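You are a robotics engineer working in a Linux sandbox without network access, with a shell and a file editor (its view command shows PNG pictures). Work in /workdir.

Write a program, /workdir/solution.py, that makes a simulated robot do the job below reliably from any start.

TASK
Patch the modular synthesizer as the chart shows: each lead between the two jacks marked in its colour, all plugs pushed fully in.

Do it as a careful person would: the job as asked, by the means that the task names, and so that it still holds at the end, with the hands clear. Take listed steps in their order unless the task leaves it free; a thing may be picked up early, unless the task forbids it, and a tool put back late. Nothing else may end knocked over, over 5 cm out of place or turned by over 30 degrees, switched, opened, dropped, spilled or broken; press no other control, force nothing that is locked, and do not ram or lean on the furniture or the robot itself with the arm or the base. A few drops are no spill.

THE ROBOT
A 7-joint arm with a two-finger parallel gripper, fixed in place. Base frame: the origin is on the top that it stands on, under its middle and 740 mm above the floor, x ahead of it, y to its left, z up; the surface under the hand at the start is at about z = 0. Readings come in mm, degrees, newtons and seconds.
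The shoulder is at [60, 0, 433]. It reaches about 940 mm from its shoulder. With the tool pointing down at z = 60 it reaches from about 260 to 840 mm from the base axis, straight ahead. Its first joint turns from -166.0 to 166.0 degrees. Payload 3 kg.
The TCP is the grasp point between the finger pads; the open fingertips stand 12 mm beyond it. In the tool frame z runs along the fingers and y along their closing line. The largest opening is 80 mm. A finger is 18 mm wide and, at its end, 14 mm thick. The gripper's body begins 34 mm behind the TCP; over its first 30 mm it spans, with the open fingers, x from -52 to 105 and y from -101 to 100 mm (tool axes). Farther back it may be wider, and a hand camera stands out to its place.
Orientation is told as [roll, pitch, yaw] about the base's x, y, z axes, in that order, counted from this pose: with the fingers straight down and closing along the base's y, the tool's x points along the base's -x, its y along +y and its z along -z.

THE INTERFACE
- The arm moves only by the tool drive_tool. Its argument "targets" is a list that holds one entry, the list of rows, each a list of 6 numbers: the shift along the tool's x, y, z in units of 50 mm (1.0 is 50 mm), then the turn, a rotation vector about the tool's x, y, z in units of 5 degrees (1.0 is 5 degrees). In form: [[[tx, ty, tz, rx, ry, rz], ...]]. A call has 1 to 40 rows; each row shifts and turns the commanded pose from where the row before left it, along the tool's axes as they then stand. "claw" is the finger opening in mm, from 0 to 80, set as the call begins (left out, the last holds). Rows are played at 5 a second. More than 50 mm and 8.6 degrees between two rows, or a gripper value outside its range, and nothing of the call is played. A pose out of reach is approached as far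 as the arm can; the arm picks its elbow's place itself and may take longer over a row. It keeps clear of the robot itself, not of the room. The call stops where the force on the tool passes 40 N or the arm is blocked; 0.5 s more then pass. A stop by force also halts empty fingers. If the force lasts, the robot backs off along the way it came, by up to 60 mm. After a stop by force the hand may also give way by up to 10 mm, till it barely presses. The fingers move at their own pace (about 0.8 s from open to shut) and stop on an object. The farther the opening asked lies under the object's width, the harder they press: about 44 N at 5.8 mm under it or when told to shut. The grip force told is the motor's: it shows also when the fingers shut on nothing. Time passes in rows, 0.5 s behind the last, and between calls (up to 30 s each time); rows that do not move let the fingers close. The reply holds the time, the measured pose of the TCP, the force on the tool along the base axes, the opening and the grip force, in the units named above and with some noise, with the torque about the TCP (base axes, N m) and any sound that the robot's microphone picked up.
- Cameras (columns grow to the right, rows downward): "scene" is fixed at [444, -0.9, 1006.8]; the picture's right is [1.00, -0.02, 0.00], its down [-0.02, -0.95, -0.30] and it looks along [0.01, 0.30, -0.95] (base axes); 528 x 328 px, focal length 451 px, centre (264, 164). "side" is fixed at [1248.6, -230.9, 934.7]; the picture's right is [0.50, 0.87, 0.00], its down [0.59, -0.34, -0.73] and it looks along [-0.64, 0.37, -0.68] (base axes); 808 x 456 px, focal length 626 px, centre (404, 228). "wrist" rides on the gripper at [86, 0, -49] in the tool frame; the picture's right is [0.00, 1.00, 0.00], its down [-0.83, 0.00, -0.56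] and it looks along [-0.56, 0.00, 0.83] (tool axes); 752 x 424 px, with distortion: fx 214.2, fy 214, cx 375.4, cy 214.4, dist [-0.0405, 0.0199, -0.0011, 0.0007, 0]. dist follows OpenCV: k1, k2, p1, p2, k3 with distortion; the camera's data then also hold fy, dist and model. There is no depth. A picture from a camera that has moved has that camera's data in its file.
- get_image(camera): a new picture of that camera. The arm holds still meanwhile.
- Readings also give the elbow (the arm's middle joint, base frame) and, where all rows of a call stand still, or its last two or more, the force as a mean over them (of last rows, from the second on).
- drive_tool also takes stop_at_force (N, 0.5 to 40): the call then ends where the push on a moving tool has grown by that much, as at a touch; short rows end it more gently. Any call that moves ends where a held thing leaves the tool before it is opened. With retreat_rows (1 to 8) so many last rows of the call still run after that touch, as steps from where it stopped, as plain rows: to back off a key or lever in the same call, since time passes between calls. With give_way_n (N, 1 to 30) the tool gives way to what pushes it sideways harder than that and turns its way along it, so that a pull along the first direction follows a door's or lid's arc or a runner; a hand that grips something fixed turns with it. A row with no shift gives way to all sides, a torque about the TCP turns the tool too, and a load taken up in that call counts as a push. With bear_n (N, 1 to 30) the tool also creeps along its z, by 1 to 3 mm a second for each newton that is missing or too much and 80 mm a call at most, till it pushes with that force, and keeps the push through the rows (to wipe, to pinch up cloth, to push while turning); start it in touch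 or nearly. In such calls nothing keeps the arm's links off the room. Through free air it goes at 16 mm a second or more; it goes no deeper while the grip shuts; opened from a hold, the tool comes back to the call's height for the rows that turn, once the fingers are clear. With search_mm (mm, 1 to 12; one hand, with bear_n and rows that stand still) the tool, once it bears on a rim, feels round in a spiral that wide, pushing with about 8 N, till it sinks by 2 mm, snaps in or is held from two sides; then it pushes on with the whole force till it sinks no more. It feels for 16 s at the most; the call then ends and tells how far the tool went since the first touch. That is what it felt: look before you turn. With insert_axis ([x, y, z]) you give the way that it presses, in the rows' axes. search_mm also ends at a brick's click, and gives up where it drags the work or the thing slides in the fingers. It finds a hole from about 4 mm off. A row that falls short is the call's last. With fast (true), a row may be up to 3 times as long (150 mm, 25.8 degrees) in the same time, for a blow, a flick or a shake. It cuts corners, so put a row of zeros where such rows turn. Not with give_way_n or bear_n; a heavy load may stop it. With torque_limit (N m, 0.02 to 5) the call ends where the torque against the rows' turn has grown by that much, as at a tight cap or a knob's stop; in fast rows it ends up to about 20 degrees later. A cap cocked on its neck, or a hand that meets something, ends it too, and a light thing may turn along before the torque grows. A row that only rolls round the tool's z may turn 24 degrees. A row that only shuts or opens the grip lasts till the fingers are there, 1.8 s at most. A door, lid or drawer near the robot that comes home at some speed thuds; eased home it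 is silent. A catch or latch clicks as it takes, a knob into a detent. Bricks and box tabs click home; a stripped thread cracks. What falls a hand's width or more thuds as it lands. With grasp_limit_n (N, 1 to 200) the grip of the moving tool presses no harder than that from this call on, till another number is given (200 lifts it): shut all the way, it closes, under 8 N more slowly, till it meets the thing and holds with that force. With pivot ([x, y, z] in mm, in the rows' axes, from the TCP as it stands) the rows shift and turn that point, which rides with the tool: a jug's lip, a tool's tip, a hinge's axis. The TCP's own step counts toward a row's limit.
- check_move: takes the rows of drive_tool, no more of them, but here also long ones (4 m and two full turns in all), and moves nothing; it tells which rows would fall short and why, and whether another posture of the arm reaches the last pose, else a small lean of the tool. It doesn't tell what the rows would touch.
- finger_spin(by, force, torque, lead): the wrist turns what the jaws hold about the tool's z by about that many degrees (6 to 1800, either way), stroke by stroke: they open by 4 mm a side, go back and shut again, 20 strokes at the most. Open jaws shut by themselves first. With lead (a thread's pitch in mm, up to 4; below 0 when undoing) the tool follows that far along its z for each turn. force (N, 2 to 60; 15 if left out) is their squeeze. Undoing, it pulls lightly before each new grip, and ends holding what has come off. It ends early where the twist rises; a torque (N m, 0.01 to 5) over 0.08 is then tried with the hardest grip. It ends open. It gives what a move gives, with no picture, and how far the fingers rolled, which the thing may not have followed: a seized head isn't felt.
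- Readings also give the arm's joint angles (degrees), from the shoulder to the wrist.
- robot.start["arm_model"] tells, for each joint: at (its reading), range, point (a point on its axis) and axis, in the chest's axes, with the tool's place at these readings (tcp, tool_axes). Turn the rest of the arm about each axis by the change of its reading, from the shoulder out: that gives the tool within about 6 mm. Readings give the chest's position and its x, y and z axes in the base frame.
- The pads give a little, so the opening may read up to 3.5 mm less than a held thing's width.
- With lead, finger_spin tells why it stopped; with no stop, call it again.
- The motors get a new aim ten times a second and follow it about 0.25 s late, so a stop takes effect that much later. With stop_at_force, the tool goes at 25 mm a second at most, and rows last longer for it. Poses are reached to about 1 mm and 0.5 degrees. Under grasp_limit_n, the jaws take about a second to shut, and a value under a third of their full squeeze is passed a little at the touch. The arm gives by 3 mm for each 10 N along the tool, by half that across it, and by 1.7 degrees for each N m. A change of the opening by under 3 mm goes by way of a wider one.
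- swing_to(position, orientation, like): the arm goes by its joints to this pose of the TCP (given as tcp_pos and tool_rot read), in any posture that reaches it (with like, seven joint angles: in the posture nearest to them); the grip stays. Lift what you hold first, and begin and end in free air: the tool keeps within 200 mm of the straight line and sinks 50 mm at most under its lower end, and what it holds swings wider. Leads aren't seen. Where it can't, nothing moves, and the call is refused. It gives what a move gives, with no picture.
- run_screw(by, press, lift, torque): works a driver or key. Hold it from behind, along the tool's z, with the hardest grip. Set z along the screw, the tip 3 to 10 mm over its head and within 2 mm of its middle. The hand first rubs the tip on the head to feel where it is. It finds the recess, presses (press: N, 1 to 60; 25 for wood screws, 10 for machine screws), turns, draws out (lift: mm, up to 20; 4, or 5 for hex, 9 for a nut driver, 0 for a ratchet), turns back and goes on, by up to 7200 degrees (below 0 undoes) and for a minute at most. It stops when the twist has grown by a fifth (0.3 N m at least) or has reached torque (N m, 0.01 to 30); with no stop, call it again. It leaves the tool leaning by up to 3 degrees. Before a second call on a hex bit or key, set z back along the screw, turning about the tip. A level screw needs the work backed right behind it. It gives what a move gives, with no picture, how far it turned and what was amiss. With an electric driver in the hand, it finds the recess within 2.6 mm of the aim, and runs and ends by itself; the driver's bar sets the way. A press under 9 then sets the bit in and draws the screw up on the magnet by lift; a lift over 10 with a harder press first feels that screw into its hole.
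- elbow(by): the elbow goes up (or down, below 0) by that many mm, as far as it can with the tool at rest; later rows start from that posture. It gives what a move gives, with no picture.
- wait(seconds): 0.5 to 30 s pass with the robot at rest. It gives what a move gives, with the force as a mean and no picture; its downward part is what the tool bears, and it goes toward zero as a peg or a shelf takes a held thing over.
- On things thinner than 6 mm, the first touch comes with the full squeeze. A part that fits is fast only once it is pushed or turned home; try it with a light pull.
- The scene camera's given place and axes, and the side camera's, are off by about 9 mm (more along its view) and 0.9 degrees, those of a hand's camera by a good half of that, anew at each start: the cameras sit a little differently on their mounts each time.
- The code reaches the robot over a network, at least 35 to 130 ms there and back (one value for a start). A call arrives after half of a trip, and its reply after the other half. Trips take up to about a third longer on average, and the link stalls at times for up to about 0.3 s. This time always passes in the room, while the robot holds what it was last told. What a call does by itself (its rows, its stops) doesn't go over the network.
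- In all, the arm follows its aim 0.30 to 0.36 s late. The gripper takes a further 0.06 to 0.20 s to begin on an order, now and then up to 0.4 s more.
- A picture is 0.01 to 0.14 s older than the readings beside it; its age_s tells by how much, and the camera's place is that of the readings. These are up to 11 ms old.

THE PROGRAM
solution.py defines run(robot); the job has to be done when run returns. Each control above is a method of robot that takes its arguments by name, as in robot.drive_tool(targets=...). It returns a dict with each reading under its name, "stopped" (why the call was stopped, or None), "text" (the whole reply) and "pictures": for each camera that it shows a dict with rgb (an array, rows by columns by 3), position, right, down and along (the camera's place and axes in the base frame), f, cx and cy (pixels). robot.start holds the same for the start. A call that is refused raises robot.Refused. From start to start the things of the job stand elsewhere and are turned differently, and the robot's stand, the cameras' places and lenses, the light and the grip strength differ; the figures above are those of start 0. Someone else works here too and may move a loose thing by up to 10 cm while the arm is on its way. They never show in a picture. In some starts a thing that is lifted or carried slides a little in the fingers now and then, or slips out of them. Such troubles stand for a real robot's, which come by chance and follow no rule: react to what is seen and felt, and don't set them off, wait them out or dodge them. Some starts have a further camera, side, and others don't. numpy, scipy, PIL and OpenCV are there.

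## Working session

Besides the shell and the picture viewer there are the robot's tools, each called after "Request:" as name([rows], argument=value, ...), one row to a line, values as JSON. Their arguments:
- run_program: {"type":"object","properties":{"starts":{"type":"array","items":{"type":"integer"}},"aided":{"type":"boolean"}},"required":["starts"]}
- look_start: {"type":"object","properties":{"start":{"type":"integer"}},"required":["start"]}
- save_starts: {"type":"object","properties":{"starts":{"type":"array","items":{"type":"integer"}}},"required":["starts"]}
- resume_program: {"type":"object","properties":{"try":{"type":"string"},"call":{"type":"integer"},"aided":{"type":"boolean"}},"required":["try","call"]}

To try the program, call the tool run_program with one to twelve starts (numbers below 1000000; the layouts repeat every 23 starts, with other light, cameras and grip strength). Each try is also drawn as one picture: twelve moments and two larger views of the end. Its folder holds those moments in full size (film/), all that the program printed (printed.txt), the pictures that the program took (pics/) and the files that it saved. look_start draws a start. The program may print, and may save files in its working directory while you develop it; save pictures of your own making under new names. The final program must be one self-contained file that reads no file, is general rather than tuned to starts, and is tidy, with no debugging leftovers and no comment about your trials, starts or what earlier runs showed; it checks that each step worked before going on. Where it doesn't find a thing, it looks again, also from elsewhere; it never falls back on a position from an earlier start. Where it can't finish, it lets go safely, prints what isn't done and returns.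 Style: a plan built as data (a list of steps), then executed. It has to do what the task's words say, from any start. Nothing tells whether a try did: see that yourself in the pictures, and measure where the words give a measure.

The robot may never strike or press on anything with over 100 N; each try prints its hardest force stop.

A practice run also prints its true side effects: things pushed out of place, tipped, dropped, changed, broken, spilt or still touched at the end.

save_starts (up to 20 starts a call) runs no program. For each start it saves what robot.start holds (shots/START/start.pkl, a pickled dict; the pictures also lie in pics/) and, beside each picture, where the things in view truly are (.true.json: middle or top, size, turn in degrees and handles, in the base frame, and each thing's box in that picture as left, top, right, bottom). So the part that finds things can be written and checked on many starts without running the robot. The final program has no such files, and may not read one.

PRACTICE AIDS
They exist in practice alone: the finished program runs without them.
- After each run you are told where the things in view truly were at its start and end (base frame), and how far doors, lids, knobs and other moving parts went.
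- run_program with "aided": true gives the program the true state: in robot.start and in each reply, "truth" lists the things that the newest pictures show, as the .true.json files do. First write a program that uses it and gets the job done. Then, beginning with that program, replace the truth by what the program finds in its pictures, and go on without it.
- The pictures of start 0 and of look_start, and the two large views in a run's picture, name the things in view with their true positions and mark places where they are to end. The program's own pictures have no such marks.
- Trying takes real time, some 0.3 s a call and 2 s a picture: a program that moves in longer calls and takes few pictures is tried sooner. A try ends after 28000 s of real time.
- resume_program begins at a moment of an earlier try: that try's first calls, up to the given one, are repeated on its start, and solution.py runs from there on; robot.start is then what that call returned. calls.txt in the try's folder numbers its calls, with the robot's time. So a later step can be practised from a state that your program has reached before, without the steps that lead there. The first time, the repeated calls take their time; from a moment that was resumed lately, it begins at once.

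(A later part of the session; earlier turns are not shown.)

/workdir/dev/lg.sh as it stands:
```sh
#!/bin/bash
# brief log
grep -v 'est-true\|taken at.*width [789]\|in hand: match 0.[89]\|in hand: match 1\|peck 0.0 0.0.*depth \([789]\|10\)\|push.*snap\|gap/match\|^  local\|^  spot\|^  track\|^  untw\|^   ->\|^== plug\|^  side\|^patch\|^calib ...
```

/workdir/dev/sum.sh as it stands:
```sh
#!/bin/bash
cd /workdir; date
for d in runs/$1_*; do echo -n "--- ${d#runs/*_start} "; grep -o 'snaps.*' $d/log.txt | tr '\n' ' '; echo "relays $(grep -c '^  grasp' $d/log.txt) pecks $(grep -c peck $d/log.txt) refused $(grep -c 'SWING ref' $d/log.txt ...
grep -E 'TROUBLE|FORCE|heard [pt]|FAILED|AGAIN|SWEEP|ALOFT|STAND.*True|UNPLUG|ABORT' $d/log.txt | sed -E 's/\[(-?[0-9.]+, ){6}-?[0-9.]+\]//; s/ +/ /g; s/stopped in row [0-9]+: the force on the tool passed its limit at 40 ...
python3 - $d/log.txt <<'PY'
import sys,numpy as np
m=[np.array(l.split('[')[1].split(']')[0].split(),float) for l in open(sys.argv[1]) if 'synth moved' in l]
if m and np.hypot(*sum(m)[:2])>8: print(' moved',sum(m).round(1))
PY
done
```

```bash
cd /workdir; sed -i 's/AGAIN|UNPLUG/AGAIN|SWEEP|ALOFT|STAND.*True|UNPLUG/' dev/sum.sh; dev/sum.sh 035
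```

```text
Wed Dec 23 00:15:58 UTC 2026
--- 64 snaps 8 relays 9 pecks 27 refused 0 combs 0 rakes 3
 TROUBLE the cord did not come out from under the case (stopped in row 12: the held thing left the tool) t=204 call=123
 TROUBLE the cord did not come out from under the case (stopped in row 14: the held thing left the tool) t=250 call=148
 SWEEP 0 20 0 50.12519805056324 [-0.6 -0.6 0.5]
 SWEEP 0 20 30 36.26325986968292 [ 0.3 -0.8 0.1]
 SWEEP 20 20 60 19.154848578340527 [0.2 0.1 0. ]
 TROUBLE there is no clear way to a pose t=730 call=384
 TROUBLE in let_go there is no clear way to a pose
 TROUBLE the hand was stopped on its way (stopped in row 18: the force on the tool changed by as much as was asked; the commanded pose now l
 TROUBLE in let_go the hand was stopped on its way (stopped in row 4: the force on the tool changed by as much as was asked; the commanded p
 ALOFT air20
 ALOFT air22
 TROUBLE the hand was stopped on its way (stopped in row 27: the force on the tool changed by as much as was asked; the commanded pose now l
 TROUBLE in let_go the hand was stopped on its way (stopped in row 6: the force on the tool changed by as much as was asked; the commanded p
 moved [-23.9 -58.9  25.3]
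--- 69 snaps 8 relays 4 pecks 9 refused 0 combs 0 rakes 0
 SWEEP 0 0 60 70.00617340724686 [ 0. -0.2 0.7]
 SWEEP 0 0 60 57.7041182669798 [0.2 0. 0. ]
 SWEEP 0 0 60 44.639116787736135 [ 0. 0.4 -0.6]
 moved [-16.6 -15.1  -9.3]
--- 71 snaps 8 relays 3 pecks 17 refused 1 combs 1 rakes 0
--- 73 snaps 8 relays 3 pecks 21 refused 0 combs 2 rakes 0
--- 74 snaps 8 relays 3 pecks 10 refused 1 combs 0 rakes 0
 SWEEP 0 0 105 25.207757368130316 [-0.4 0.2 0.1]
 SWEEP 0 0 90 21.479634446118556 [-0.5 -0.1 -0.3]
 PRESS AGAIN 6 3.8308218451045555
 moved [ 6.7 -6.5  2.9]
--- 75 snaps 8 relays 3 pecks 17 refused 0 combs 2 rakes 0
 moved [-6.9 -8.6 -7. ]
--- 77 snaps 8 relays 7 pecks 30 refused 0 combs 0 rakes 0
 SWEEP 0 0 75 27.92074808628432 [-0.9 -0.6 0.5]
 SWEEP 0 0 75 18.820594369881483 [1. 0.8 0. ]
 TROUBLE the tip did not find the hole t=820 call=427
 TROUBLE the plug is no longer where it was t=1224 call=650
 moved [ 8.4 -7.9  2.5]
--- 78 snaps 8 relays 5 pecks 10 refused 0 combs 0 rakes 0
 TROUBLE the arm fell short of a pose t=371 call=198
--- 85 snaps 8 relays 5 pecks 12 refused 1 combs 0 rakes 0
 TROUBLE the cord did not come out from under the case (stopped in row 7: the held thing left the tool) t=87 call=56
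FAILED put the synthesizer back the arm fell short of a pose
 ALOFT air14
 moved [-23.8 -13.    8. ]
--- 86 snaps 8 relays 5 pecks 14 refused 2 combs 0 rakes 0
 TROUBLE something is in the way before the jack t=734 call=418
 moved [-0.5 -9.3 -3.6]
--- 87 snaps 8 relays 4 pecks 9 refused 1 combs 0 rakes 2
FAILED put the synthesizer back the arm fell short of a pose
 moved [-15.5  -6.5   6.5]
--- 89 snaps 8 relays 6 pecks 8 refused 0 combs 0 rakes 0
 heard thud call 65
 TROUBLE the hand was stopped on its way (stopped in row 7: the held thing left the tool) t=108 call=65
 moved [38.5 11.2 17.1]
```

```bash
cd /workdir; dev/lg.sh 035_start64 150 | grep -v 'heard snap\|peck' | head -64; echo; dev/lg.sh 035_start89 190 | head -16
```

```text
yellow open [0,2] [([-138,-171,4],-17,-4),([-177,-158,5],-18,0)] t=52 c39 map01
 RAKE [-155 -176 15.] -8 49 -93.710009478811
 raked 21.84851089615596 stopped in row 8: the force on the tool changed by as much as was asked; the commanded pose now lies on the row's line,as far
yellow open [0,2] [([-132,-173,8],-12,0),([-177,-158,6],-19,-4)] t=93 c61 map02
 RAKE [-156 -176 15.] -8 49 -93.710009478811
 raked 27.00826802734378 stopped in row 10: the force on the tool changed by as much as was asked; the commanded pose now lies on the row's line,as fa
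yellow open [0,2] [([-125,-174,7],-8,0),([-176,-158,7],-18,0)] t=129 c81 map03
 RAKE [-149 -176 15.] -8 40 -101.710009478811
 raked 99.2826749497478 None [0.5 0.3 0.7]
yellow open [0,2] [([-54,-171,2],28,0),([-176,-158,7],-18,0)] t=174 c111 map04
 grasp yellow plug [ -72 -139 3.] turn 180 tilt 18
 taken at [ 0.2 -0.6 0.2] z 14.7 width 5.1
 pull at [-96 -72 0.] from z 92,79 45 past 0
 TROUBLE the cord did not come out from under the case (stopped in row 12: the held thing left the tool; the commanded pose is now the measured one) t
 synth moved [-16.9 -7.4 7.7] 0.67
 forces 94:1 91:4/3.1 92:0
yellow open [0,2] [([-208,-129,4],-23,-4),([7,-116,6],49,-6)] t=216 c135 map05
 grasp yellow plug [ -9 -103 8.] turn 145 tilt 35
 pull at [-93 -73 -0.] from z 92,77 35 past 0
 TROUBLE the cord did not come out from under the case (stopped in row 14: the held thing left the tool; the commanded pose is now the measured one) t
 forces 95:0 92:1 107:4/1.4 93:0
yellow open [0,2] [([-208,-128,4],-23,-3),([7,-72,2],-144,-8)] t=262 c160 map06
 grasp yellow plug [ 30 -102 8.] turn -20 tilt 35
 pull at [-78 -73 -0.] from z 109,75 55 past 0
 synth moved [-8.9 -8.2 6.2] 0.67
 forces 99:1 101:0 108:1 128:2 165:6/0.6 123:0 198:7/0.9 160:0 233:6/0.7 195:0 268:7/0.7 228:0 304:8/1.0 262:0 340:9/1.0 299:0 372:9/1.1 335:1 410:1 4
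yellow open [0,2] [([-32,-229,5],-129,0),([322,-281,3],135,-3)] t=389 c209 map07
== put the synthesizer back
 SWEEP 0 20 0 50.12519805056324 [-0.6 -0.6 0.5]
 synth moved [ 5.8 1.8 -2.7] 0.65
 SWEEP 0 20 30 36.26325986968292 [ 0.3 -0.8 0.1]
 synth moved [ 9.4 1.7 -3.8] 0.65
 SWEEP 20 20 60 19.154848578340527 [0.2 0.1 0 ]
 synth moved [ 8.6 0.8 -3.9] 0.65
order [0,2,5,7,1,4,3,6]
yellow open [0,2] [([11,-255,6],-119,0),([369,-242,4],147,0)] t=453 c241 map08
yellow open [2] [([8,-220,5],33,-8)] t=518 c278 map09
 leaning skew -18 44.0
 leaning skew -18 44.0
green open [5,7] [([244,-109,4],11,-2),([205,-116,5],11,-3)] t=593 c322 map10
 grasp green plug [198 -81 7.] turn 180 tilt 18
 taken at [0.5 1 0.3] z 14.8 width 4.8
 pull at [160 48 0.] from z 131,0 -15 past 84
 forces 102:0 111:0 117:0 128:0 151:0 186:0 220:0 258:0 289:0 330:0 368:0 401:0 435:0 476:0
green open [5,7] [([296,-280,3],92,0),([-117,-306,6],-84,0)] t=696 c364 map11
 leaning skew 9 40.0
 leaning skew 9 44.0
 no way False [ -36.9 -614.7 96 ] 288 44 [ -48.4 -430.7 300 ] 288 0 
 no way False [ -37.2 -614.5 130 ] 288 0 [ -48.4 -430.7 300 ] 288 0 
 TROUBLE there is no clear way to a pose t=730 c384
 no way False [ -36.6 -614.7 154.9] 288 0 [ -48.4 -430.7 300 ] 288 0 
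 no way False [ -36.5 -614.7 155 ] 288 0 [ -48.4 -430.7 300 ] 288 0 
 TROUBLE in let_go there is no clear way to a pose
green open [5,7] [([-56,-312,6],-74,0),([290,-290,4],86,0)] t=761 c402 map12
 leaning skew 18 44.0
 leaning skew 18 44.0
green open [7] [([-53,-264,8],-33,0)] t=898 c483 map13
blue open [1,4] [([232,-211,5],-4,0),([272,-214,5],-4,-2)] t=964 c523 map14
 leaning skew -9 44.0
 leaning skew -9 44.0
blue open [4] [([-84,-181,9],-24,4)] t=1038 c565 map15
 grasp blue plug [ -78 -168 8.] turn 0 tilt 18
blue open [4] [([13,-306,3],13,0)] t=1084 c587 map16
red open [3,6] [([-318,40,5],1,0),([-278,41,5],1,0)] t=1137 c620 map17

yellow open [0,2] [([-98,-185,6],12,0),([-137,-193,6],12,0)] t=50 c39 map01
 grasp yellow plug [-106 -149 7.] turn 0 tilt 18
 pull at [-160 -52 1.] from z 119,0 55 past 80
 heard thud call 65
 stopped: stopped in row 7: the held thing left the tool; the commanded pose is now the measured one [-0.7 0.2 -1.6]
 TROUBLE the hand was stopped on its way (stopped in row 7: the held thing left the tool; the commanded pose is now the measured one) t=108 c65
 forces 104:0 112:0 129:0 164:0 200:0 234:0 268:0 304:0 339:0 374:0 408:0 444:0 479:0
yellow open [0,2] [([-196,-88,6],-33,-8),([-158,-86,9],-74,-6)] t=121 c77 map02
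 grasp yellow plug [-176 -58 12.] turn 132 tilt 18
 taken at [-1.2 -1.6 1 ] z 15.5 width 2.4
 pull at [-158 -4 1.] from z 93,-92 20 past 0
 forces 94:0 93:0 123:0 158:0 192:0 227:0 264:0 297:0 333:0 367:0 402:0 438:0 478:0
yellow open [0,2] [([157,-293,6],-92,0),([410,-12,5],124,0)] t=210 c117 map03
green open [5,7] [([140,-136,6],-12,0),([179,-144,6],-12,0)] t=216 c123 map04
 grasp green plug [ 143 -121 6.] turn 0 tilt 0
 pull at [151 -76 1.] from z 91,0 45 past 66
```

```bash
cd /workdir && ls && wc -l src/*.py solution.py && dev/lg.sh 035_start64 170 | tail -50
```

```text
__pycache__
data
dev
old
pics
runs
shots
solution.py
src
start0
v
    75 src/a_head.py
   212 src/b_arm.py
   114 src/c_cam.py
   133 src/d_panel.py
    49 src/dbg.py
    92 src/e_plug.py
   142 src/f_map.py
   186 src/g_room.py
   193 src/h_hand.py
   206 src/i_eyes.py
   176 src/j_leads.py
   200 src/k_jack.py
   332 src/l_job.py
  2110 solution.py
  4220 total
green open [7] [([-53,-264,8],-33,0)] t=898 c483 map13
 peck 0.0 0.0 [-0 0 -0.] depth -0.9 [0.2 0.8 1.6]
 peck -1.8 0.0 [-0.3 -0.4 -0.1] depth -1.0 [0 0.3 1.2]
 peck 1.8 0.0 [ 0.3 -0.3 -0.4] depth 6.9 [-0.5 -0.8 4.8]
 heard snap call 514
blue open [1,4] [([232,-211,5],-4,0),([272,-214,5],-4,-2)] t=964 c523 map14
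 leaning skew -9 44.0
 leaning skew -9 44.0
 peck 0.0 0.0 [ 0.1 -0 0.2] depth 6.2 [-0.7 3.2 4 ]
 heard snap call 557
blue open [4] [([-84,-181,9],-24,4)] t=1038 c565 map15
 grasp blue plug [ -78 -168 8.] turn 0 tilt 18
blue open [4] [([13,-306,3],13,0)] t=1084 c587 map16
 heard snap call 612
red open [3,6] [([-318,40,5],1,0),([-278,41,5],1,0)] t=1137 c620 map17
 heard snap call 651
red open [6] [([-243,64,3],-83,-5)] t=1200 c659 map18
 grasp red plug [-228 66 5.] turn 0 tilt 18
 TROUBLE the hand was stopped on its way (stopped in row 18: the force on the tool changed by as much as was asked; the commanded pose now lies on the row's line,as far a
 TROUBLE in let_go the hand was stopped on its way (stopped in row 4: the force on the tool changed by as much as was asked; the commanded pose now lies on the row's line
 synth moved [-31.8 -48.7 23.9] 0.48
 full survey
red open [6] [] t=1280 c704 map19
 ALOFT air20
 grasp red plug [ 0 78 137.] turn 0 tilt 0 litter inf
 taken at [-0.5 -0.1 -3 ] z 134.2 width 2.8
 taut 122.39938618701855 [ 1.6 -0.3 -0.3]
 synth moved [ 6.1 1.6 -2.1] 0.72
 full survey
 synth moved [ 4.1 1.7 -0.6] 0.48
red open [6] [] t=1375 c761 map21
 ALOFT air22
 grasp red plug [ -12 -159 8.] turn 180 tilt 0 litter inf
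 taken at [0.4 0 0.2] z 12.5 width 3.2
 TROUBLE the hand was stopped on its way (stopped in row 27: the force on the tool changed by as much as was asked; the commanded pose now lies on the row's line,as far a
 TROUBLE in let_go the hand was stopped on its way (stopped in row 6: the force on the tool changed by as much as was asked; the commanded pose now lies on the row's line
red open [6] [([-77,-105,10],-69,0)] t=1442 c806 map23
 grasp red plug [ -71 -103 10.] turn 228 tilt 46
red open [6] [([25,-300,6],-21,-4)] t=1489 c826 map24
 leaning skew -9 40.0
 synth moved [-0.3 -2.2 0.6] 0.66
 peck 0.0 0.0 [-0.2 -0.4 -0.3] depth -0.3 [-0.2 0.3 2 ]
 peck -1.8 0.0 [-0.1 0.5 0.7] depth -0.2 [-0.3 0.6 1.4]
 peck 1.8 0.0 [-0.1 -0.3 -0.9] depth 0.8 [-1 0.2 1.2]
 peck 3.6 0.0 [-0 0.5 0.2] depth 7.8 [0.3 1.1 4.5]
 heard snap call 863
== clear the robot's stand
 STAND 147.0 False air25
INSPECT {0: [1.4,1.3,1.6,1.3],1: [2.2,1.2,1.4,1.4],2: [nan,0.2,1.0,0.3],3: [nan,2.1,3.9,1.0],4: [2.0,0.9,1.5,nan],5: [2.3,1.5,1.3,1.2],6: [1.2,1.5,1.5,4.8],7: [1.5,1.9,1.
END [0,1,2,3,4,5,6,7] t=1597 c898 cpu 100
```

```bash
cd /workdir && cat src/l_job.py
```

```text
# ---------------------------------------------------------------- the job

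class Patcher:
    """The steps that handle the leads. Each looks, acts and looks again until it has worked."""

    def __init__(self, robot):
        self.bench = Bench()
        self.hand = Hand(robot, self.bench)
        self.eyes = Eyes(self.hand)
        self.left_at = {}           # colour: where a loose plug of that lead was left
        self.jams = []              # spots at which a cord has jammed under the case
        self.made_way = []          # each lead that has been moved for another's sake, and that other
        self.touches_stand = False  # whether a cord lies against the robot's stand
        self.unplugged = []         # jacks whose plug has been taken out again

    def find_plugs(self, colour):
        if FORCES: note('  forces', *FORCES); FORCES.clear()  #D
        points = self.bench.table.lead(colour)
        plugs = self.eyes.find_plugs(colour, self.left_at.get(colour, np.median(points, 0) if len(points) else None))
        note(COLOURS[colour], 'open', self.bench.open_jacks(colour), [(self.bench.synth.from_base(p.shoulder).astype(int).tolist(), round(wrapped(p.heading - self.bench.front)), round(p.pitch)) for p in plugs], clock(self), draw(self, plugs))  #D
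        self.hand.untwist()
        return plugs

    def put_down(self):
        """Puts the held lead where a plug of it is easy to pick up."""
        colour = self.hand.holding.colour
        self.left_at[colour] = (lay_out if self.bench.anchor(colour) is None else stretch_out)(self.hand)

    def let_go(self):
        """Frees the hand after a trouble, putting down what it still holds."""
        hand = self.hand
        if hand.holding and hand.opening > 0.4:
            try:
                hand.go(hand.pose.shifted(25 * UP), 3, stop_at_force=20)
                self.put_down()
            except Trouble as trouble:  #D
                note('  TROUBLE in let_go', trouble); hand.set_down()  #D
            except Trouble:
                hand.set_down()
        else:
            hand.release(max(hand.opening + 4, 16) if hand.opening < 70 else 80)
            with suppress(Trouble):
                hand.go(hand.pose.drawn_back(30), 10, stop_at_force=10)

    def persist(self, colour, attempt, times):
        """Repeats an attempt on a lead until it returns True."""
        reason = "it keeps lying badly"
        for _ in range(times):
            try:
                if attempt(self.find_plugs(colour)):
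                    return
            except Trouble as trouble:
                troubled(self, trouble)  #D
                reason = str(trouble)
                self.let_go()
                self.eyes.check_synth()
        raise Trouble(reason)

    def is_caught(self, colour):
        return self.bench.catch(colour, self.hand.pose.at) is not None

    def risk_of_pull(self, colour, plug):
        """The risk in pulling a lead from under the case by this plug; it grows with each jam at that spot."""
        catch = self.bench.catch(colour, plug.behind(15))
        if catch is None:
            return 0
        return (catch.past_corner > 0) + 2 * catch.may_jam + 4 * sum(length(catch.spot - spot) < 20 for spot in self.jams)

    def clean_grasp(self, colour, plugs):
        """A grasp on a loose plug, or else on the cord as near to one as may be, that takes nothing else along."""
        def from_end(place):
            return min((length(place[0] - plug.shoulder) for plug in plugs), default=0)

        bench = self.bench
        cord = [(point, heading, None) for point, heading in sorted(bench.table.cord(colour), key=from_end)
                if bench.off_case(point) > 10]
        if bench.anchor(colour) is not None:
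            cord = [(point, heading + 180 * ((plug.shoulder - point) @ toward(heading) < 0), None)
                    for point, heading, _ in cord for plug in plugs if length(point - plug.shoulder) < 110]
        ends = sorted(lying_apart(plugs), key=partial(self.risk_of_pull, colour))
        ends = places_on(ends, PULL_PLACES if self.is_caught(colour) else (15, 7, 22))
        return (self.hand.any_grasp(colour, ends, (0, 20)) or self.hand.any_grasp(colour, cord, (0, 20))
                or self.hand.any_grasp(colour, ends + cord, (35, 48)))

    def lay_anew(self, grasp):
        """Takes a lead, draws it from under the case if need be, and puts it down in the open."""
        catch = self.bench.catch(grasp.colour, grasp.pose.at)
        self.hand.take(grasp)
        if catch and not draw_out(self.hand, catch, 60 if self.jams else 40):
            self.jams.append(catch.spot)
            raise Trouble("the cord jams under the case")
        self.put_down()
        if catch:
            self.eyes.check_synth()

    def grasp_on_neighbour(self, colour):
        """A grasp on another loose lead that lies on or right beside this one on the table."""
        bench, points = self.bench, self.bench.table.lead(colour)
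        lead = cKDTree(points[bench.off_case(points) > 0])
        neighbours = [other for other in bench.patch if other != colour and bench.open_jacks(other)
                      and self.made_way.count((other, colour)) < 2
                      and lead.query(bench.table.lead(other))[0].min(initial=np.inf) < 20]
        grasp = first(self.clean_grasp(other, self.eyes.loose_plugs(other)) for other in neighbours)
        if grasp:
            self.made_way.append((grasp.colour, colour))
        return grasp

    def grasp_aloft(self, colour, plugs):
        """A grasp on a half plugged lead whose loose end lies on the case or hangs from it, clear of other cords."""
        def is_apart(place):
            return length((others - place[0])[others[:, 2] > place[0][2] - 12, :2]).min(initial=np.inf) > 13

        if self.bench.anchor(colour) is None:
            return None
        cords = self.eyes.trace_cords(self.bench.synth.to_base((0, -60, 0)))
        others = np.vstack(cords[:colour] + cords[colour + 1:])
        places = list(filter(is_apart, places_on(plugs) + self.bench.places_aloft(cords, colour)))
        note('  ALOFT', draw3(self.bench, cords, [p[0] for p in places]))  #D
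        return self.hand.any_grasp(colour, places, litter=np.inf)

    def rearrange(self, colour, plugs):
        """Does the simplest thing that gets a lead to lie better."""
        hand, anchor = self.hand, self.bench.anchor(colour)
        socket = None if anchor is None else Socket(self.eyes, colour, anchor)
        if grasp := self.clean_grasp(colour, plugs) or self.grasp_on_neighbour(colour) or self.grasp_aloft(colour, plugs):
            self.lay_anew(grasp)
        elif socket and socket.sides() and self.unplugged.count(anchor) < 2:
            note('  UNPLUG', anchor)  #D
            self.unplugged.append(anchor)
            if socket.unplug():
                self.left_at[colour] = trail_toward(hand, anchor)
            socket.plug_in()
        elif grasp := first(hand.any_grasp(colour, places_on(plugs), litter=litter) for litter in (50, 110, np.inf)):
            self.lay_anew(grasp)
        elif stroke := find_stroke(hand, colour):
            rake(hand, *stroke)
        else:
            hand.failed.clear()
            raise Trouble("the lead cannot be taken anywhere")

    def free(self, colour):
        """Gets a lead out from under the case."""
        def attempt(plugs):
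            if not self.is_caught(colour):
                return True
            self.rearrange(colour, plugs)
            return False

        self.persist(colour, attempt, 9)

    def push_back(self, home):
        """If the case has been dragged far along with a cord, pushes it back by its front."""
        bench = self.bench
        ends = np.array([(x, -83, 26) for x in (-120, 120)])
        for limit in (25, 18, 18):
            shifts = (home.to_base(ends) - bench.synth.to_base(ends)) @ bench.synth.axes[1]
            if shifts.max() < limit:
                return
            spot = np.average(ends, 0, np.maximum(shifts, 0))
            sweep(self.hand, bench.synth.to_base([spot - (0, 20, 0), spot - (0, 8, 0)]), 25, (shifts.max() + 6) * bench.synth.axes[1])
            self.eyes.check_synth()

    def pick_up(self, colour, grasp):
        """Takes a plug with the tool leaning. Returns it in tool axes."""
        hand = self.hand
        grasp = hand.leaning_grasp(colour, self.eyes.close_look(colour, grasp))
        if grasp is None:
            raise Trouble("the plug cannot be picked up as it lies")
        held = grasp.plug.in_tool(hand.take(grasp))
        return Plug(held.shoulder * (1, 0, 1), held.way * (1, 0, 1) / length(held.way[::2]))

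    def can_stay(self, colour, plug, jack):
        """Whether a plug may be left lying while its lead's other plug goes to this jack."""
        bench = self.bench
        return (length(level(plug.shoulder - bench.jack(jack))) < 300
                and bench.awkwardness(level(plug.shoulder)[None], level(plug.way)[None], colour)[0] < 60
                and not any(bench.table.overlap(other, colour) > 1 for other in bench.patch if other != colour))

    def plug(self, colour, jack):
        """Plugs a loose end of a lead into a jack."""
        def attempt(plugs):
            nonlocal missed
            staying = [plug for plug in plugs if len(plugs) == 2 and self.can_stay(colour, plug, jack)][:1]
            grasps = (self.hand.leaning_grasp(colour, plug)
                      for plug in sorted(lying_apart(plugs), key=lambda plug: plug in staying))
            grasp = None if missed or self.is_caught(colour) else first(grasps)
            missed = grasp is not None
            if grasp is None:
                self.rearrange(colour, plugs)
                return False
            held = self.pick_up(colour, grasp)
            missed = False
            if staying and grasp.plug not in staying:
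                self.left_at[colour] = staying[0].shoulder
                carry_past(self.hand, staying[0], jack)
            elif self.bench.anchor(colour) is None:
                self.left_at[colour] = trail_toward(self.hand, jack)
            Socket(self.eyes, colour, jack, held).plug_in()
            return True

        missed = False              # whether the last try at picking a plug up has failed
        self.persist(colour, attempt, 9)

    def clear_stand(self):
        """Sweeps cords that have come to lie against the robot's stand round to the back of the panel."""
        bench, stand = self.bench, cKDTree(STAND)
        root = min((bench.jack(jack) for jacks in bench.patch.values() for jack in jacks), key=stand.query)
        distance, nearest = stand.query(root)
        if distance > CORD_LENGTH / 2:
            return
        turns = np.sign(wrapped(heading_of(STAND[nearest] - root) - bench.front)) * np.linspace(0, 215, 16)
        for radius in (None, 45, 70, 35, 60):
            if radius:
                sweep(self.hand, root + 23 * UP + radius * toward(bench.front + turns), 4)
            cords = np.vstack(self.eyes.trace_cords(root))
            self.touches_stand = sum(stand.query(cords[length((cords - root)[:, :2]) > 12])[0] < 11) > 3
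            note('  STAND', stand.query(cords)[0].min(initial=999).round(), self.touches_stand, draw3(bench, [cords]))  #D
            if not self.touches_stand:
                return
        raise Trouble("a cord keeps falling against it")

    def count_unseated(self):
        """How many of the plugs are not fully in, going by their sounds."""
        return max(len(self.bench.plugged) - self.hand.snaps, 0)

    def inspect(self):
        """Looks at every plug from the front, notes those that are gone, and plans to press those not fully in."""
        bench, eyes = self.bench, self.eyes
        pictures = eyes.look_at(bench.synth, [((x, -205, 175), -90 + x / 6, -22) for x in (120, 40, -40, -90)])
        views = [(picture, places) for picture in pictures if (places := eyes.jacks_in(picture)) is not None]
        if len(views) < 2:
            raise Trouble("the panel does not show")
        colours = {jack: colour for colour, jacks in bench.patch.items() for jack in jacks}
        gaps = {jack: [eyes.gap_at(picture, colours[jack], places[jack]) for picture, places in views] for jack in colours}
        note('INSPECT', {j: np.round(g, 1).tolist() for j, g in sorted(gaps.items())}, 'snaps', self.hand.snaps)  #D
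        gaps = {jack: np.nanmedian(seen) for jack, seen in gaps.items() if np.isfinite(seen).any()}
        bench.plugged = set(gaps) if self.count_unseated() else bench.plugged | set(gaps)
        bench.update()
        doubtful = sorted(gaps, key=lambda jack: (jack in bench.snapped, -gaps[jack]))[:self.count_unseated()]
        return [Step(f"press the plug in jack {jack + 1} home", Socket(eyes, colours[jack], jack).press_again, (gap,))
                for jack, gap in gaps.items() if gap > SEATED_GAP or jack in doubtful]

    def upper_first(self):
        """The colours: a lead before those that lie under it, and else those before the synthesizer first."""
        def cost(colours):
            return sum(under[sooner, later] + 0.5 * (remote[sooner] > remote[later])
                       for sooner, later in combinations(colours, 2))

        table, before = self.bench.table, self.bench.synth.to_base((-40, -230, 0))
        under = {(lower, upper): table.overlap(upper, lower) for lower, upper in permutations(self.bench.patch, 2)}
        remote = {colour: length(table.lead(colour) - before).min(initial=1000) for colour in self.bench.patch}
        return min(permutations(self.bench.patch), key=cost)

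    def plan_freeing(self):
        return [Step(f"free the {COLOURS[colour]} lead from under the case", self.free, (colour,))
                for colour in self.upper_first() if self.is_caught(colour)]

    def plan_plugging(self):
        """Lead by lead; but a jack that the hand reaches across its right neighbour comes before that one."""
        def is_reached_from_right(jack):
            return any(wrapped(heading - bench.front) > 10 for heading in Socket(self.eyes, wanted[jack], jack).sides()[:1])

        def first_for(jack):
            return first_for(jack - 1) if jack - 1 in early and jack - 1 not in order else jack

        bench, order = self.bench, []
        wanted = {jack: colour for colour in self.upper_first() for jack in bench.open_jacks(colour)}
        early = set(filter(is_reached_from_right, wanted))
        while left := [jack for jack in wanted if jack not in order]:
            second_ends = [jack for done in order[::-1] for jack in left if wanted[jack] == wanted[done]]
            order.append(first_for(([jack for jack in second_ends if first_for(jack) == jack] + second_ends + left)[0]))
        note('order', order)  #D
        return [Step(f"plug the {COLOURS[wanted[jack]]} lead into jack {jack + 1}", self.plug, (wanted[jack], jack))
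                for jack in order]

    def left_undone(self):
        bench = self.bench
        if not bench.patch:
            return ["no lead is plugged in"]
        return ([f"the {COLOURS[colour]} lead is not in jack {jack + 1}"
                 for colour in bench.patch for jack in bench.open_jacks(colour)]
                + ["a plug has not snapped home"] * self.count_unseated()
                + ["a cord lies against the robot's stand"] * int(self.touches_stand))

    def plan_round(self):
        """One go at all that is left undone."""
        return [Step("find the leads", self.eyes.survey),
                Step("see which leads are caught under the case", self.plan_freeing),
                Step("put the synthesizer back", self.push_back, (self.bench.synth,)),
                Step("choose the order of the jacks", self.plan_plugging),
                Step("clear the robot's stand", self.clear_stand),
                Step("check the plugs", self.inspect)] if self.left_undone() else []


@dataclass(frozen=True)
class Step:
    """A part of the plan. Its action may return further steps, which are then taken next."""
    name: str
    action: Callable
    arguments: tuple = ()
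    vital: bool = False


def execute(plan):
    """Takes the steps in turn; gives up if a vital one fails or the synthesizer is lost from sight."""
    while plan:
        step, *plan = plan
        try:
            note('==', step.name)  #D
            plan = (step.action(*step.arguments) or []) + plan
        except Trouble as trouble:
            note('FAILED', step.name, trouble)  #D
            print(f"Could not {step.name}: {trouble}.")
            if step.vital or isinstance(trouble, Lost):
                return


def run(robot):
    patcher = Patcher(robot)
    STATE.append(patcher)  #D
    eyes = patcher.eyes
    plan = [Step("find the synthesizer", eyes.find_synth, vital=True),
            Step("find the chart", eyes.find_chart, vital=True),
            Step("measure the panel", eyes.calibrate, vital=True),
            Step("read the chart", eyes.read_chart, vital=True),
            Step("patch the leads", patcher.plan_round),
            Step("patch what is left", patcher.plan_round),
            Step("patch what is still left", patcher.plan_round),
            Step("take the hand clear", patcher.hand.go_home)]
    execute(plan)
    undone = patcher.left_undone()
    print(f"Not done: {'; '.join(undone)}." if undone else "All leads are patched.")
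```

```bash
cd /workdir && cat src/j_leads.py src/h_hand.py
```

```text
# ---------------------------------------------------------------- carrying a lead

HOIST_Z = 580.0                     # height at which a lead hangs clear of everything
TOUCH_DOWN_Z = CORD_LENGTH + 60     # height at which its lower plug is about to touch the table


def way_out(hand, catch):
    """Poses that draw the held cord up at the case's edge, so as not to drag the case, and off a corner.

    The tool leans so that the held plug points upward, if the arm's reach allows it.
    """
    def cost(poses):
        upward = (poses[0].tilt - grasp.pose.tilt) * (-1 if grasp.flip else 1)
        cramp = lack(min(pose.stretch for pose in poses), (290, 225)).sum() + 2 * bench.overreach(poses[-1])
        turning = 0.1 * abs(poses[0].heading - hand.pose.heading) + np.ptp([pose.heading for pose in poses])
        return cramp + turning + (lack(upward, 45) if grasp.plug else 0.2 * abs(upward))

    bench, grasp = hand.bench, hand.holding
    foot = bench.synth.to_base(catch.spot + 14 * catch.outward)
    along_edge = np.sign(catch.spot) * np.eye(3)[abs(catch.outward[:2]).argmin()] @ bench.synth.axes
    lowest = np.clip(length(level(grasp.pose.at) - foot), min(hand.pose.at[2], 300), 300)
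    points = [level(foot, z) + min(20 + z - lowest, catch.past_corner) * along_edge for z in np.arange(lowest, 480, 5.0)]
    turns = product((hand.pose.heading, azimuth(foot) + 180), (0, -15, 20, 35, 45, 55))
    for poses in sorted(([aimed(point, *turn) for point in points] for turn in turns), key=cost):
        poses = [bench.raised_clear(pose.eased(225, 705), 10, 4) for pose in line(hand.pose, poses[0], 5) + poses]
        if hand.reaches(poses):
            note('  pull at', catch.spot.round(), 'from z %.0f, %.0f %.0f past %.0f' % (lowest, poses[-1].heading - hand.pose.heading, poses[-1].tilt, catch.past_corner))  #D
            return poses
    raise Trouble("there is no room to draw the cord out")


def draw_out(hand, catch, slack, patience=2.5):
    """Draws the held cord from under the case stroke by stroke, easing off by `slack` whenever it is taut.

    If it stays taut then, the case hangs on it: it is let down and put back, and False is returned.
    Once the sideways pulls add up to `patience`, it goes on straight up from where they point to.
    """
    def is_taut_at(index):
        nonlocal now
        way = np.sign(index - now)
        if way and not hand.follow([poses[step] for step in range(now + way, index + way, way)], rest=3, stop_at_force=25):
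            raise Trouble(f"the cord did not come out from under the case ({hand.stopped})")
        now = index
        FORCES.append('%.0f:%.0f' % (hand.pose.at[2], length(hand.force)) + ('/%.1f' % length(hand.force[:2])) * int(length(hand.force) > 2.5))  #D
        return length(hand.force) > 2.5

    poses, now, sideways = [hand.pose] + way_out(hand, catch), 0, 0.0
    for top in filter(is_taut_at, np.linspace(0, len(poses) - 1, len(poses) // 7 + 1).astype(int)[1:]):
        felt = hand.bench.catch_along(hand.pose.at, hand.force)
        sideways += max(length(hand.force[:2]) - 1.2, 0)
        if is_taut_at(max(top - slack // 5, 0)):
            is_taut_at(0)
            hand.set_down()
            return False
        if sideways > patience:
            return draw_out(hand, felt, slack, 2 * patience)
    return True


def hoist(hand):
    """Lifts the held lead till all of it hangs free."""
    bench = hand.bench
    if hand.pose.at[2] < 280:
        middle = np.vstack([bench.table.lead(hand.holding.colour), hand.pose.at]).mean(0)
        hand.travel(bench.raised_clear(Pose(level(middle, 300), hand.pose.heading, 0).eased(), 10, 20), height=130)
    hand.travel(Pose(level(hand.pose.at, HOIST_Z), hand.pose.heading, 0).eased())
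    hand.untwist()


def lower_along(hand, track, last):
    """Lowers a hanging lead onto a track, ending in the pose `last`; False if the arm cannot."""
    heights = np.linspace(TOUCH_DOWN_Z, last.at[2], len(track))
    poses = [replace(last, at=level(point, z)).eased() for point, z in zip(track, heights)]
    top = replace(last, at=level(track[0], HOIST_Z)).eased()
    if not (hand.bench.is_clear(poses, 10, 5) and hand.can_reach(10, top, *poses)):
        return False
    hand.travel(top)
    if not (hand.go(poses[0].shifted(30 * UP), 20, rest=5) and hand.follow(poses)):
        raise Trouble(f"the lead could not be lowered ({hand.stopped})")
    hand.bench.table.expect(hand.holding.colour, track)
    return True


def lay_out(hand):
    """Lifts the held lead clear and lays it out in the open. Returns the place."""
    colour = hand.holding.colour
    track = hand.bench.track_for(colour)
    hoist(hand)
    for turn in (0, -30, 30, -60, 60, -90, 90):
        last = aimed(level(track[-1], 45), heading_of(track[-1] - track[-5]) + hand.holding.flip + turn, 0)
        if hand.bench.clearance(last.shifted(-32 * UP), 22) > 5 and lower_along(hand, track, last):
            hand.set_down()
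            hand.bench.tried.append((colour, track[-1]))
            return track[len(track) // 3:].mean(0)
    raise Trouble("there is no room to lay the lead out")


def trail_toward(hand, jack):
    """Lifts the held lead clear and lets its other plug down in the open before a jack. Returns the place."""
    bench = hand.bench
    track = bench.track_from(hand.holding.colour, jack, 305)[:5:-1]
    track += np.outer(np.linspace(0, 1, len(track)) ** 2, level(bench.jack(jack)) + 90 * toward(bench.front) - track[-1])
    hoist(hand)
    for turn in (0, -30, -60):
        if lower_along(hand, track, aimed(level(track[-1], 210), bench.front + turn, 0)):
            return track[4]
    raise Trouble("there is no room to let the other plug down")


def carry_past(hand, plug, jack):
    """Brings the held plug between the lead's other plug and a jack, so that the cord keeps off the panel."""
    pose = aimed(level(0.7 * plug.shoulder + 0.3 * hand.bench.jack(jack), 150), hand.bench.front, 0).eased(270)
    if hand.can_reach(10, pose):
        hand.travel(pose)


def stretch_out(hand):
    """Draws the held end of a half plugged lead away from its jack, and puts it down. Returns the place."""
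    bench, grasp = hand.bench, hand.holding
    jack = bench.anchor(grasp.colour)
    track = bench.track_from(grasp.colour, jack, 320)
    outward = heading_of(track[-1] - track[-2])
    bench.tried.append((grasp.colour, track[-1]))
    hand.untwist()
    for turn, tilt in product((0, -30, 30, -60, 60), (grasp.pose.tilt, 0, 25)):
        last = aimed(level(track[-1 if grasp.plug else -5], 35), outward + grasp.flip + turn, tilt)
        midway = bench.raised_clear(replace(last, at=level(track[11], 90)), 10, 15).eased()
        if (last.bend > LEAST_BEND and bench.clearance(last.shifted(-20 * UP), 22) > 5
                and hand.can_reach(10, midway, *curve(midway, last), height=90)):
            hand.travel(midway, height=90, stop_at_force=5)
            if not hand.follow(curve(midway, last, 5), stop_at_force=2.5):
                note('  taut', length(hand.pose.at - last.at), hand.force)  #D
                hand.go(hand.pose.shifted(-30 * toward(outward)), 10)
            hand.set_down()
            return track[-4]
    raise Trouble("there is no room to put the plug down")


def find_stroke(hand, colour):
    """Where the shut fingertips can come down behind a lead, and the stroke that drags it toward the open."""
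    bench = hand.bench
    points = bench.table.lead(colour)
    points = points[np.unique(points // 9, axis=0, return_index=True)[1]]
    gaps = bench.off_case(points)
    for point in points[abs(gaps - 0.8 * gaps.max(initial=0)).argsort()[:40]]:
        way = toward(heading_of(bench.open_place - point))
        for aside, tilt, heading in product((0, 8, -8), (0, 25, 40, 49), range(0, 360, 8)):
            start = Grasp(colour, fingertips_at(point - 17 * way + aside * np.cross(UP, way), 0, heading, tilt), 0, heading)
            if hand.is_open(start, 35, [start.pose.shifted(distance * way) for distance in (25, 50, 75, 100)]):
                note('  RAKE', bench.synth.from_base(start.pose.at).round(), aside, tilt, wrapped(heading - bench.front))  #D
                return start, 100 * way
    return None


def rake(hand, start, stroke):
    hand.come_down(start)
    hand.go(hand.pose.shifted(1.2 * UP))
    hand.go(hand.pose.shifted(stroke), 4, stop_at_force=16)
    film(hand); note('  raked', length(hand.pose.at - start.pose.at), hand.stopped, hand.force)  #D
    hand.go(hand.pose.shifted(45 * UP), 20)


def sweep(hand, points, force, beyond=(0, 0, 0)):
    """Draws the shut fingers through the points and then on `beyond` them, unless they meet this force."""
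    for rise, tilt, heading in product((0, 20, 42), (0, 20, 35), range(0, 360, 15)):
        start = aimed(points[0] + rise * UP, heading, tilt)
        poses = [start.shifted(point - points[0]) for point in points]
        if hand.is_open(Grasp(0, start, 0, heading), np.inf, poses):
            hand.travel(Grasp(0, start, 0, heading).approach[0], 0, 150)
            hand.follow(through([hand.pose, *poses, poses[-1].shifted(beyond)], 5), stop_at_force=force)
            note('  SWEEP', rise, tilt, heading, length(hand.pose.at - poses[-1].at - beyond), hand.force)  #D
            hand.go(hand.pose.drawn_back(90).eased(), 5, stop_at_force=force)
            return
    raise Trouble("the fingers have no room there")


# ---------------------------------------------------------------- getting about and taking hold

LEAN = 44.0             # a plug picked up with the tool leaning so stands upright when the tool leans the other way
HOLD_BEHIND = 20.5      # how far behind its shoulder a plug is held for plugging in
PULL_PLACES = (37, 22, 15, 7)   # and for a hard pull: best by its sleeve, so that its body stops it from slipping


@dataclass(frozen=True, eq=False)
class Grasp:
    """A way to take hold of a lead, by a plug or, if that is None, by the cord."""
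    colour: int
    pose: Pose
    opening: float
    heading: float          # of the lead at that place, toward its loose end
    plug: Plug = None

    @property
    def flip(self):
        """The hand's heading less the lead's, once the fingers have shut."""
        return 180 if abs(wrapped(self.pose.heading - self.heading)) > 90 else 0

    @cached_property
    def approach(self):
        return [self.pose.shifted(rise * UP).eased(near, 705) for rise, near in ((80, 228), (50, 224), (20, 0))]


def opening_for(radius, skew):
    """How far the fingers open to come down over a lead that runs askew between them."""
    return (2 * radius + 19 * abs(np.sin(np.radians(skew))) + 4) / np.cos(np.radians(skew)) + 5.5


def fingertips_at(point, floor, heading, tilt):
    """Pose over the point in which the fingertips touch the floor."""
    height = 12 * np.cos(np.radians(tilt)) + 9 * abs(np.sin(np.radians(tilt))) + 0.3
    return aimed(level(point, floor + height), heading, tilt)


def places_on(plugs, backs=(15, 7, 22)):
    return [(plug.behind(back), plug.heading, plug) for plug in plugs for back in backs]


def lying_apart(plugs):
    """The plugs that have no other plug's metal tip beside them."""
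    return [plug for plug in plugs
            if all(length(other.behind(-10) - plug.behind(17)) > 23 for other in plugs if other is not plug)]


class Hand(Arm):
    """The arm, keeping clear of what is on the bench."""

    def __init__(self, robot, bench):
        super().__init__(robot)
        self.bench = bench
        self.holding = None         # the grasp in use
        self.tied_to = None         # where the other end of the held lead is plugged in
        self.failed = []            # poses in which taking hold has failed

    def way_to(self, goal, opening, height=0.0, step=40.0):
        """Poses that lead up, over and down to the goal, clear of everything; None if there are none."""
        start = self.pose
        margin = min(20, *(self.bench.clearance(pose, opening) for pose in (start, goal))) - 3
        for z in [height] + [z for z in (130, 190, 260, 330, 400) if z > height]:
            over = [pose if pose.at[2] >= z else replace(pose, at=level(pose.at, z)).eased() for pose in (start, goal)]
            poses = curve(start, over[0], step) + curve(*over, step) + curve(over[1], goal, step)
            if self.bench.is_clear(poses, opening, margin) and self.stays_slack(poses):
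                return poses
        return None

    def stays_slack(self, poses):
        if self.tied_to is None:
            return True
        spans = length(np.array([pose.at for pose in [self.pose] + poses]) - self.tied_to)
        return spans.max() < max(spans[0] + 10, CORD_LENGTH - 25)

    def can_reach(self, opening, goal, *further, height=0.0):
        poses = self.way_to(goal, opening, height)
        return poses is not None and self.reaches(poses + list(further))

    def travel(self, goal, opening=None, height=0.0, **options):
        """Goes to the goal, by way of this height at least; with an opening given, the hand is empty."""
        if opening is not None:
            options["claw"] = opening
        for may_untwist in (True, False):
            poses = self.way_to(goal, max(opening or 0, self.opening), height, 25 if opening is None else 40)
            if poses and self.reaches(poses):
                break
            note('   no way', poses is None, self.pose.at, round(self.pose.heading), round(self.pose.tilt), goal.at, round(goal.heading), round(goal.tilt), self.joints)  #D
            if not (poses and may_untwist and self.untwist(anyway=True)):
                raise Trouble("there is no clear way to a pose")
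        if not self.follow(poses, rest=1, **options):
            raise Trouble(f"the hand was stopped on its way ({self.stopped})")

    def untwist(self, anyway=False):
        """If the arm is twisted, swings it straight in free air. Returns whether it has moved."""
        bench, pose, joints = self.bench, self.pose, self.joints
        if not (anyway or self.is_twisted()) or pose.at[2] < 50:
            return False
        goal = Pose(level(pose.at, max(pose.at[2], 130)), pose.heading, 0).reaching_out()
        for _ in range(40):
            if bench.overreach(goal):
                goal = goal.shifted(15 * toward(heading_of(bench.open_place - goal.at))).reaching_out()
        goal = bench.raised_clear(goal, self.opening, 27)
        note('  untwist', pose.at, self.joints, self.clock)  #D
        if not (bench.is_clear(line(pose, goal, 20), self.opening, 8) and self.stays_slack([goal])):
            return False
        if not self.swing(goal) and self.reaches(line(self.pose, goal)) and self.go(goal, 25):
            self.swing(goal)
        return self.joints != joints

    def go_home(self):
        """Takes the empty hand high up before the synthesizer."""
        angle = azimuth(self.bench.open_place)
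        self.travel(aimed(level(SHOULDER, 400) + 480 * toward(angle), angle + 180, 0), 80, 250)

    def is_open(self, grasp, litter=6, further=()):
        """Whether the hand can come down to this grasp, and go on through further poses."""
        if grasp.pose.bend < LEAST_BEND or not 225 < grasp.pose.stretch < 705:
            return False
        if any(length(pose.at - grasp.pose.at) < 12 and abs(pose.axes - grasp.pose.axes).max() < 0.4 for pose in self.failed):
            return False
        poses = [*grasp.approach, grasp.pose.shifted(5 * UP * bool(self.bench.floor(grasp.pose.at))), *further]
        return (self.bench.is_clear(poses[3:] + poses[:3], grasp.opening, 4) and self.bench.litter(grasp) <= litter
                and self.can_reach(grasp.opening, *poses, height=self.height_for(grasp.pose)))

    def height_for(self, goal):
        return 150 if length(level(goal.at - self.pose.at)) > 100 else 0

    def leaning_grasp(self, colour, plug):
        """The grasp from which this plug can be plugged in, if there is one."""
        point = plug.behind(HOLD_BEHIND)
        if abs(plug.pitch) < 10 and point[2] - self.bench.floor(point) < 11:
            floor = max(point[2] - BODY_RADIUS, self.bench.floor(point))
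            for skew, lean in product((0, 9, -9, 18, -18, 27, -27), (LEAN, LEAN - 4)):
                pose = fingertips_at(point, floor, plug.heading + skew, min(lean + plug.pitch, LEAN + 1))
                grasp = Grasp(colour, pose, opening_for(BODY_RADIUS, skew), plug.heading, plug)
                if self.is_open(grasp):
                    if skew: note('  leaning skew', skew, lean)  #D
                    return grasp
        return None

    def any_grasp(self, colour, places, skews=(0, 20, 35, 48), litter=6):
        """The squarest grasp at any of these places, each a point, a heading and a plug or None."""
        for skew, (point, heading, plug), tilt in product(skews, places, (0, 18, 35, -12, 46, -22)):
            for turn in dict.fromkeys((skew, -skew, 180 + skew, 180 - skew)):
                pose = fingertips_at(point, max(self.bench.floor(point), point[2] - 12), heading + turn, tilt)
                grasp = Grasp(colour, pose, opening_for(BODY_RADIUS if plug else CORD_RADIUS, skew), heading, plug)
                if self.is_open(grasp, litter):
                    note('  grasp', COLOURS[colour], 'plug' if plug else 'cord', self.bench.synth.from_base(point).round(), 'turn', turn, 'tilt', tilt, 'litter', litter)  #D
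                    return grasp
        return None

    def come_down(self, grasp):
        """Brings the hand down to a grasp, till the fingertips touch."""
        pose, (high, _, low) = grasp.pose, grasp.approach
        self.travel(high, grasp.opening, self.height_for(pose))
        if not self.follow(line(high, low, 5) + line(low, pose.shifted(6 * UP), 5), stop_at_force=5):
            raise Trouble("the hand met something above the lead")
        raised = pose.at[2] - fingertips_at(pose.at, self.bench.floor(pose.at), 0, pose.tilt).at[2]
        self.go(pose.shifted((-2.5 if raised > 3 else -5) * UP), 0.7, stop_at_force=2.5)

    def take(self, grasp):
        """Takes hold, and comes back up the same way. Returns the pose in which the fingers shut."""
        self.failed.append(grasp.pose)
        self.come_down(grasp)
        self.shut_on(grasp)
        self.failed.clear()
        shut_at, (high, _, low) = self.pose, grasp.approach
        self.follow(line(shut_at, low, 10) + line(low, high, 12))
        return shut_at

    def shut_on(self, grasp):
        self.grip(0)
        if self.stopped:
            self.grip(0)
        note('  taken at', self.pose.at - grasp.pose.at, 'z %.1f' % self.pose.at[2], 'width', self.opening)  #D
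        if not 0.4 < self.opening < 11:
            raise Trouble("the fingers missed the lead")
        self.holding = grasp
        if self.bench.anchor(grasp.colour) is not None:
            self.tied_to = self.bench.jack(self.bench.anchor(grasp.colour)) + 35 * UP

    def release(self, opening):
        self.grip(opening)
        self.holding = self.tied_to = None

    def set_down(self):
        """Lowers what is held till it or the fingers touch something, and lets go."""
        pose = self.pose
        self.go(replace(pose, at=fingertips_at(pose.at, self.bench.floor(pose.at) + 1, 0, pose.tilt).at), 3, stop_at_force=2.5)
        self.release(22)
        self.go(self.pose.shifted(45 * UP), 20)
```

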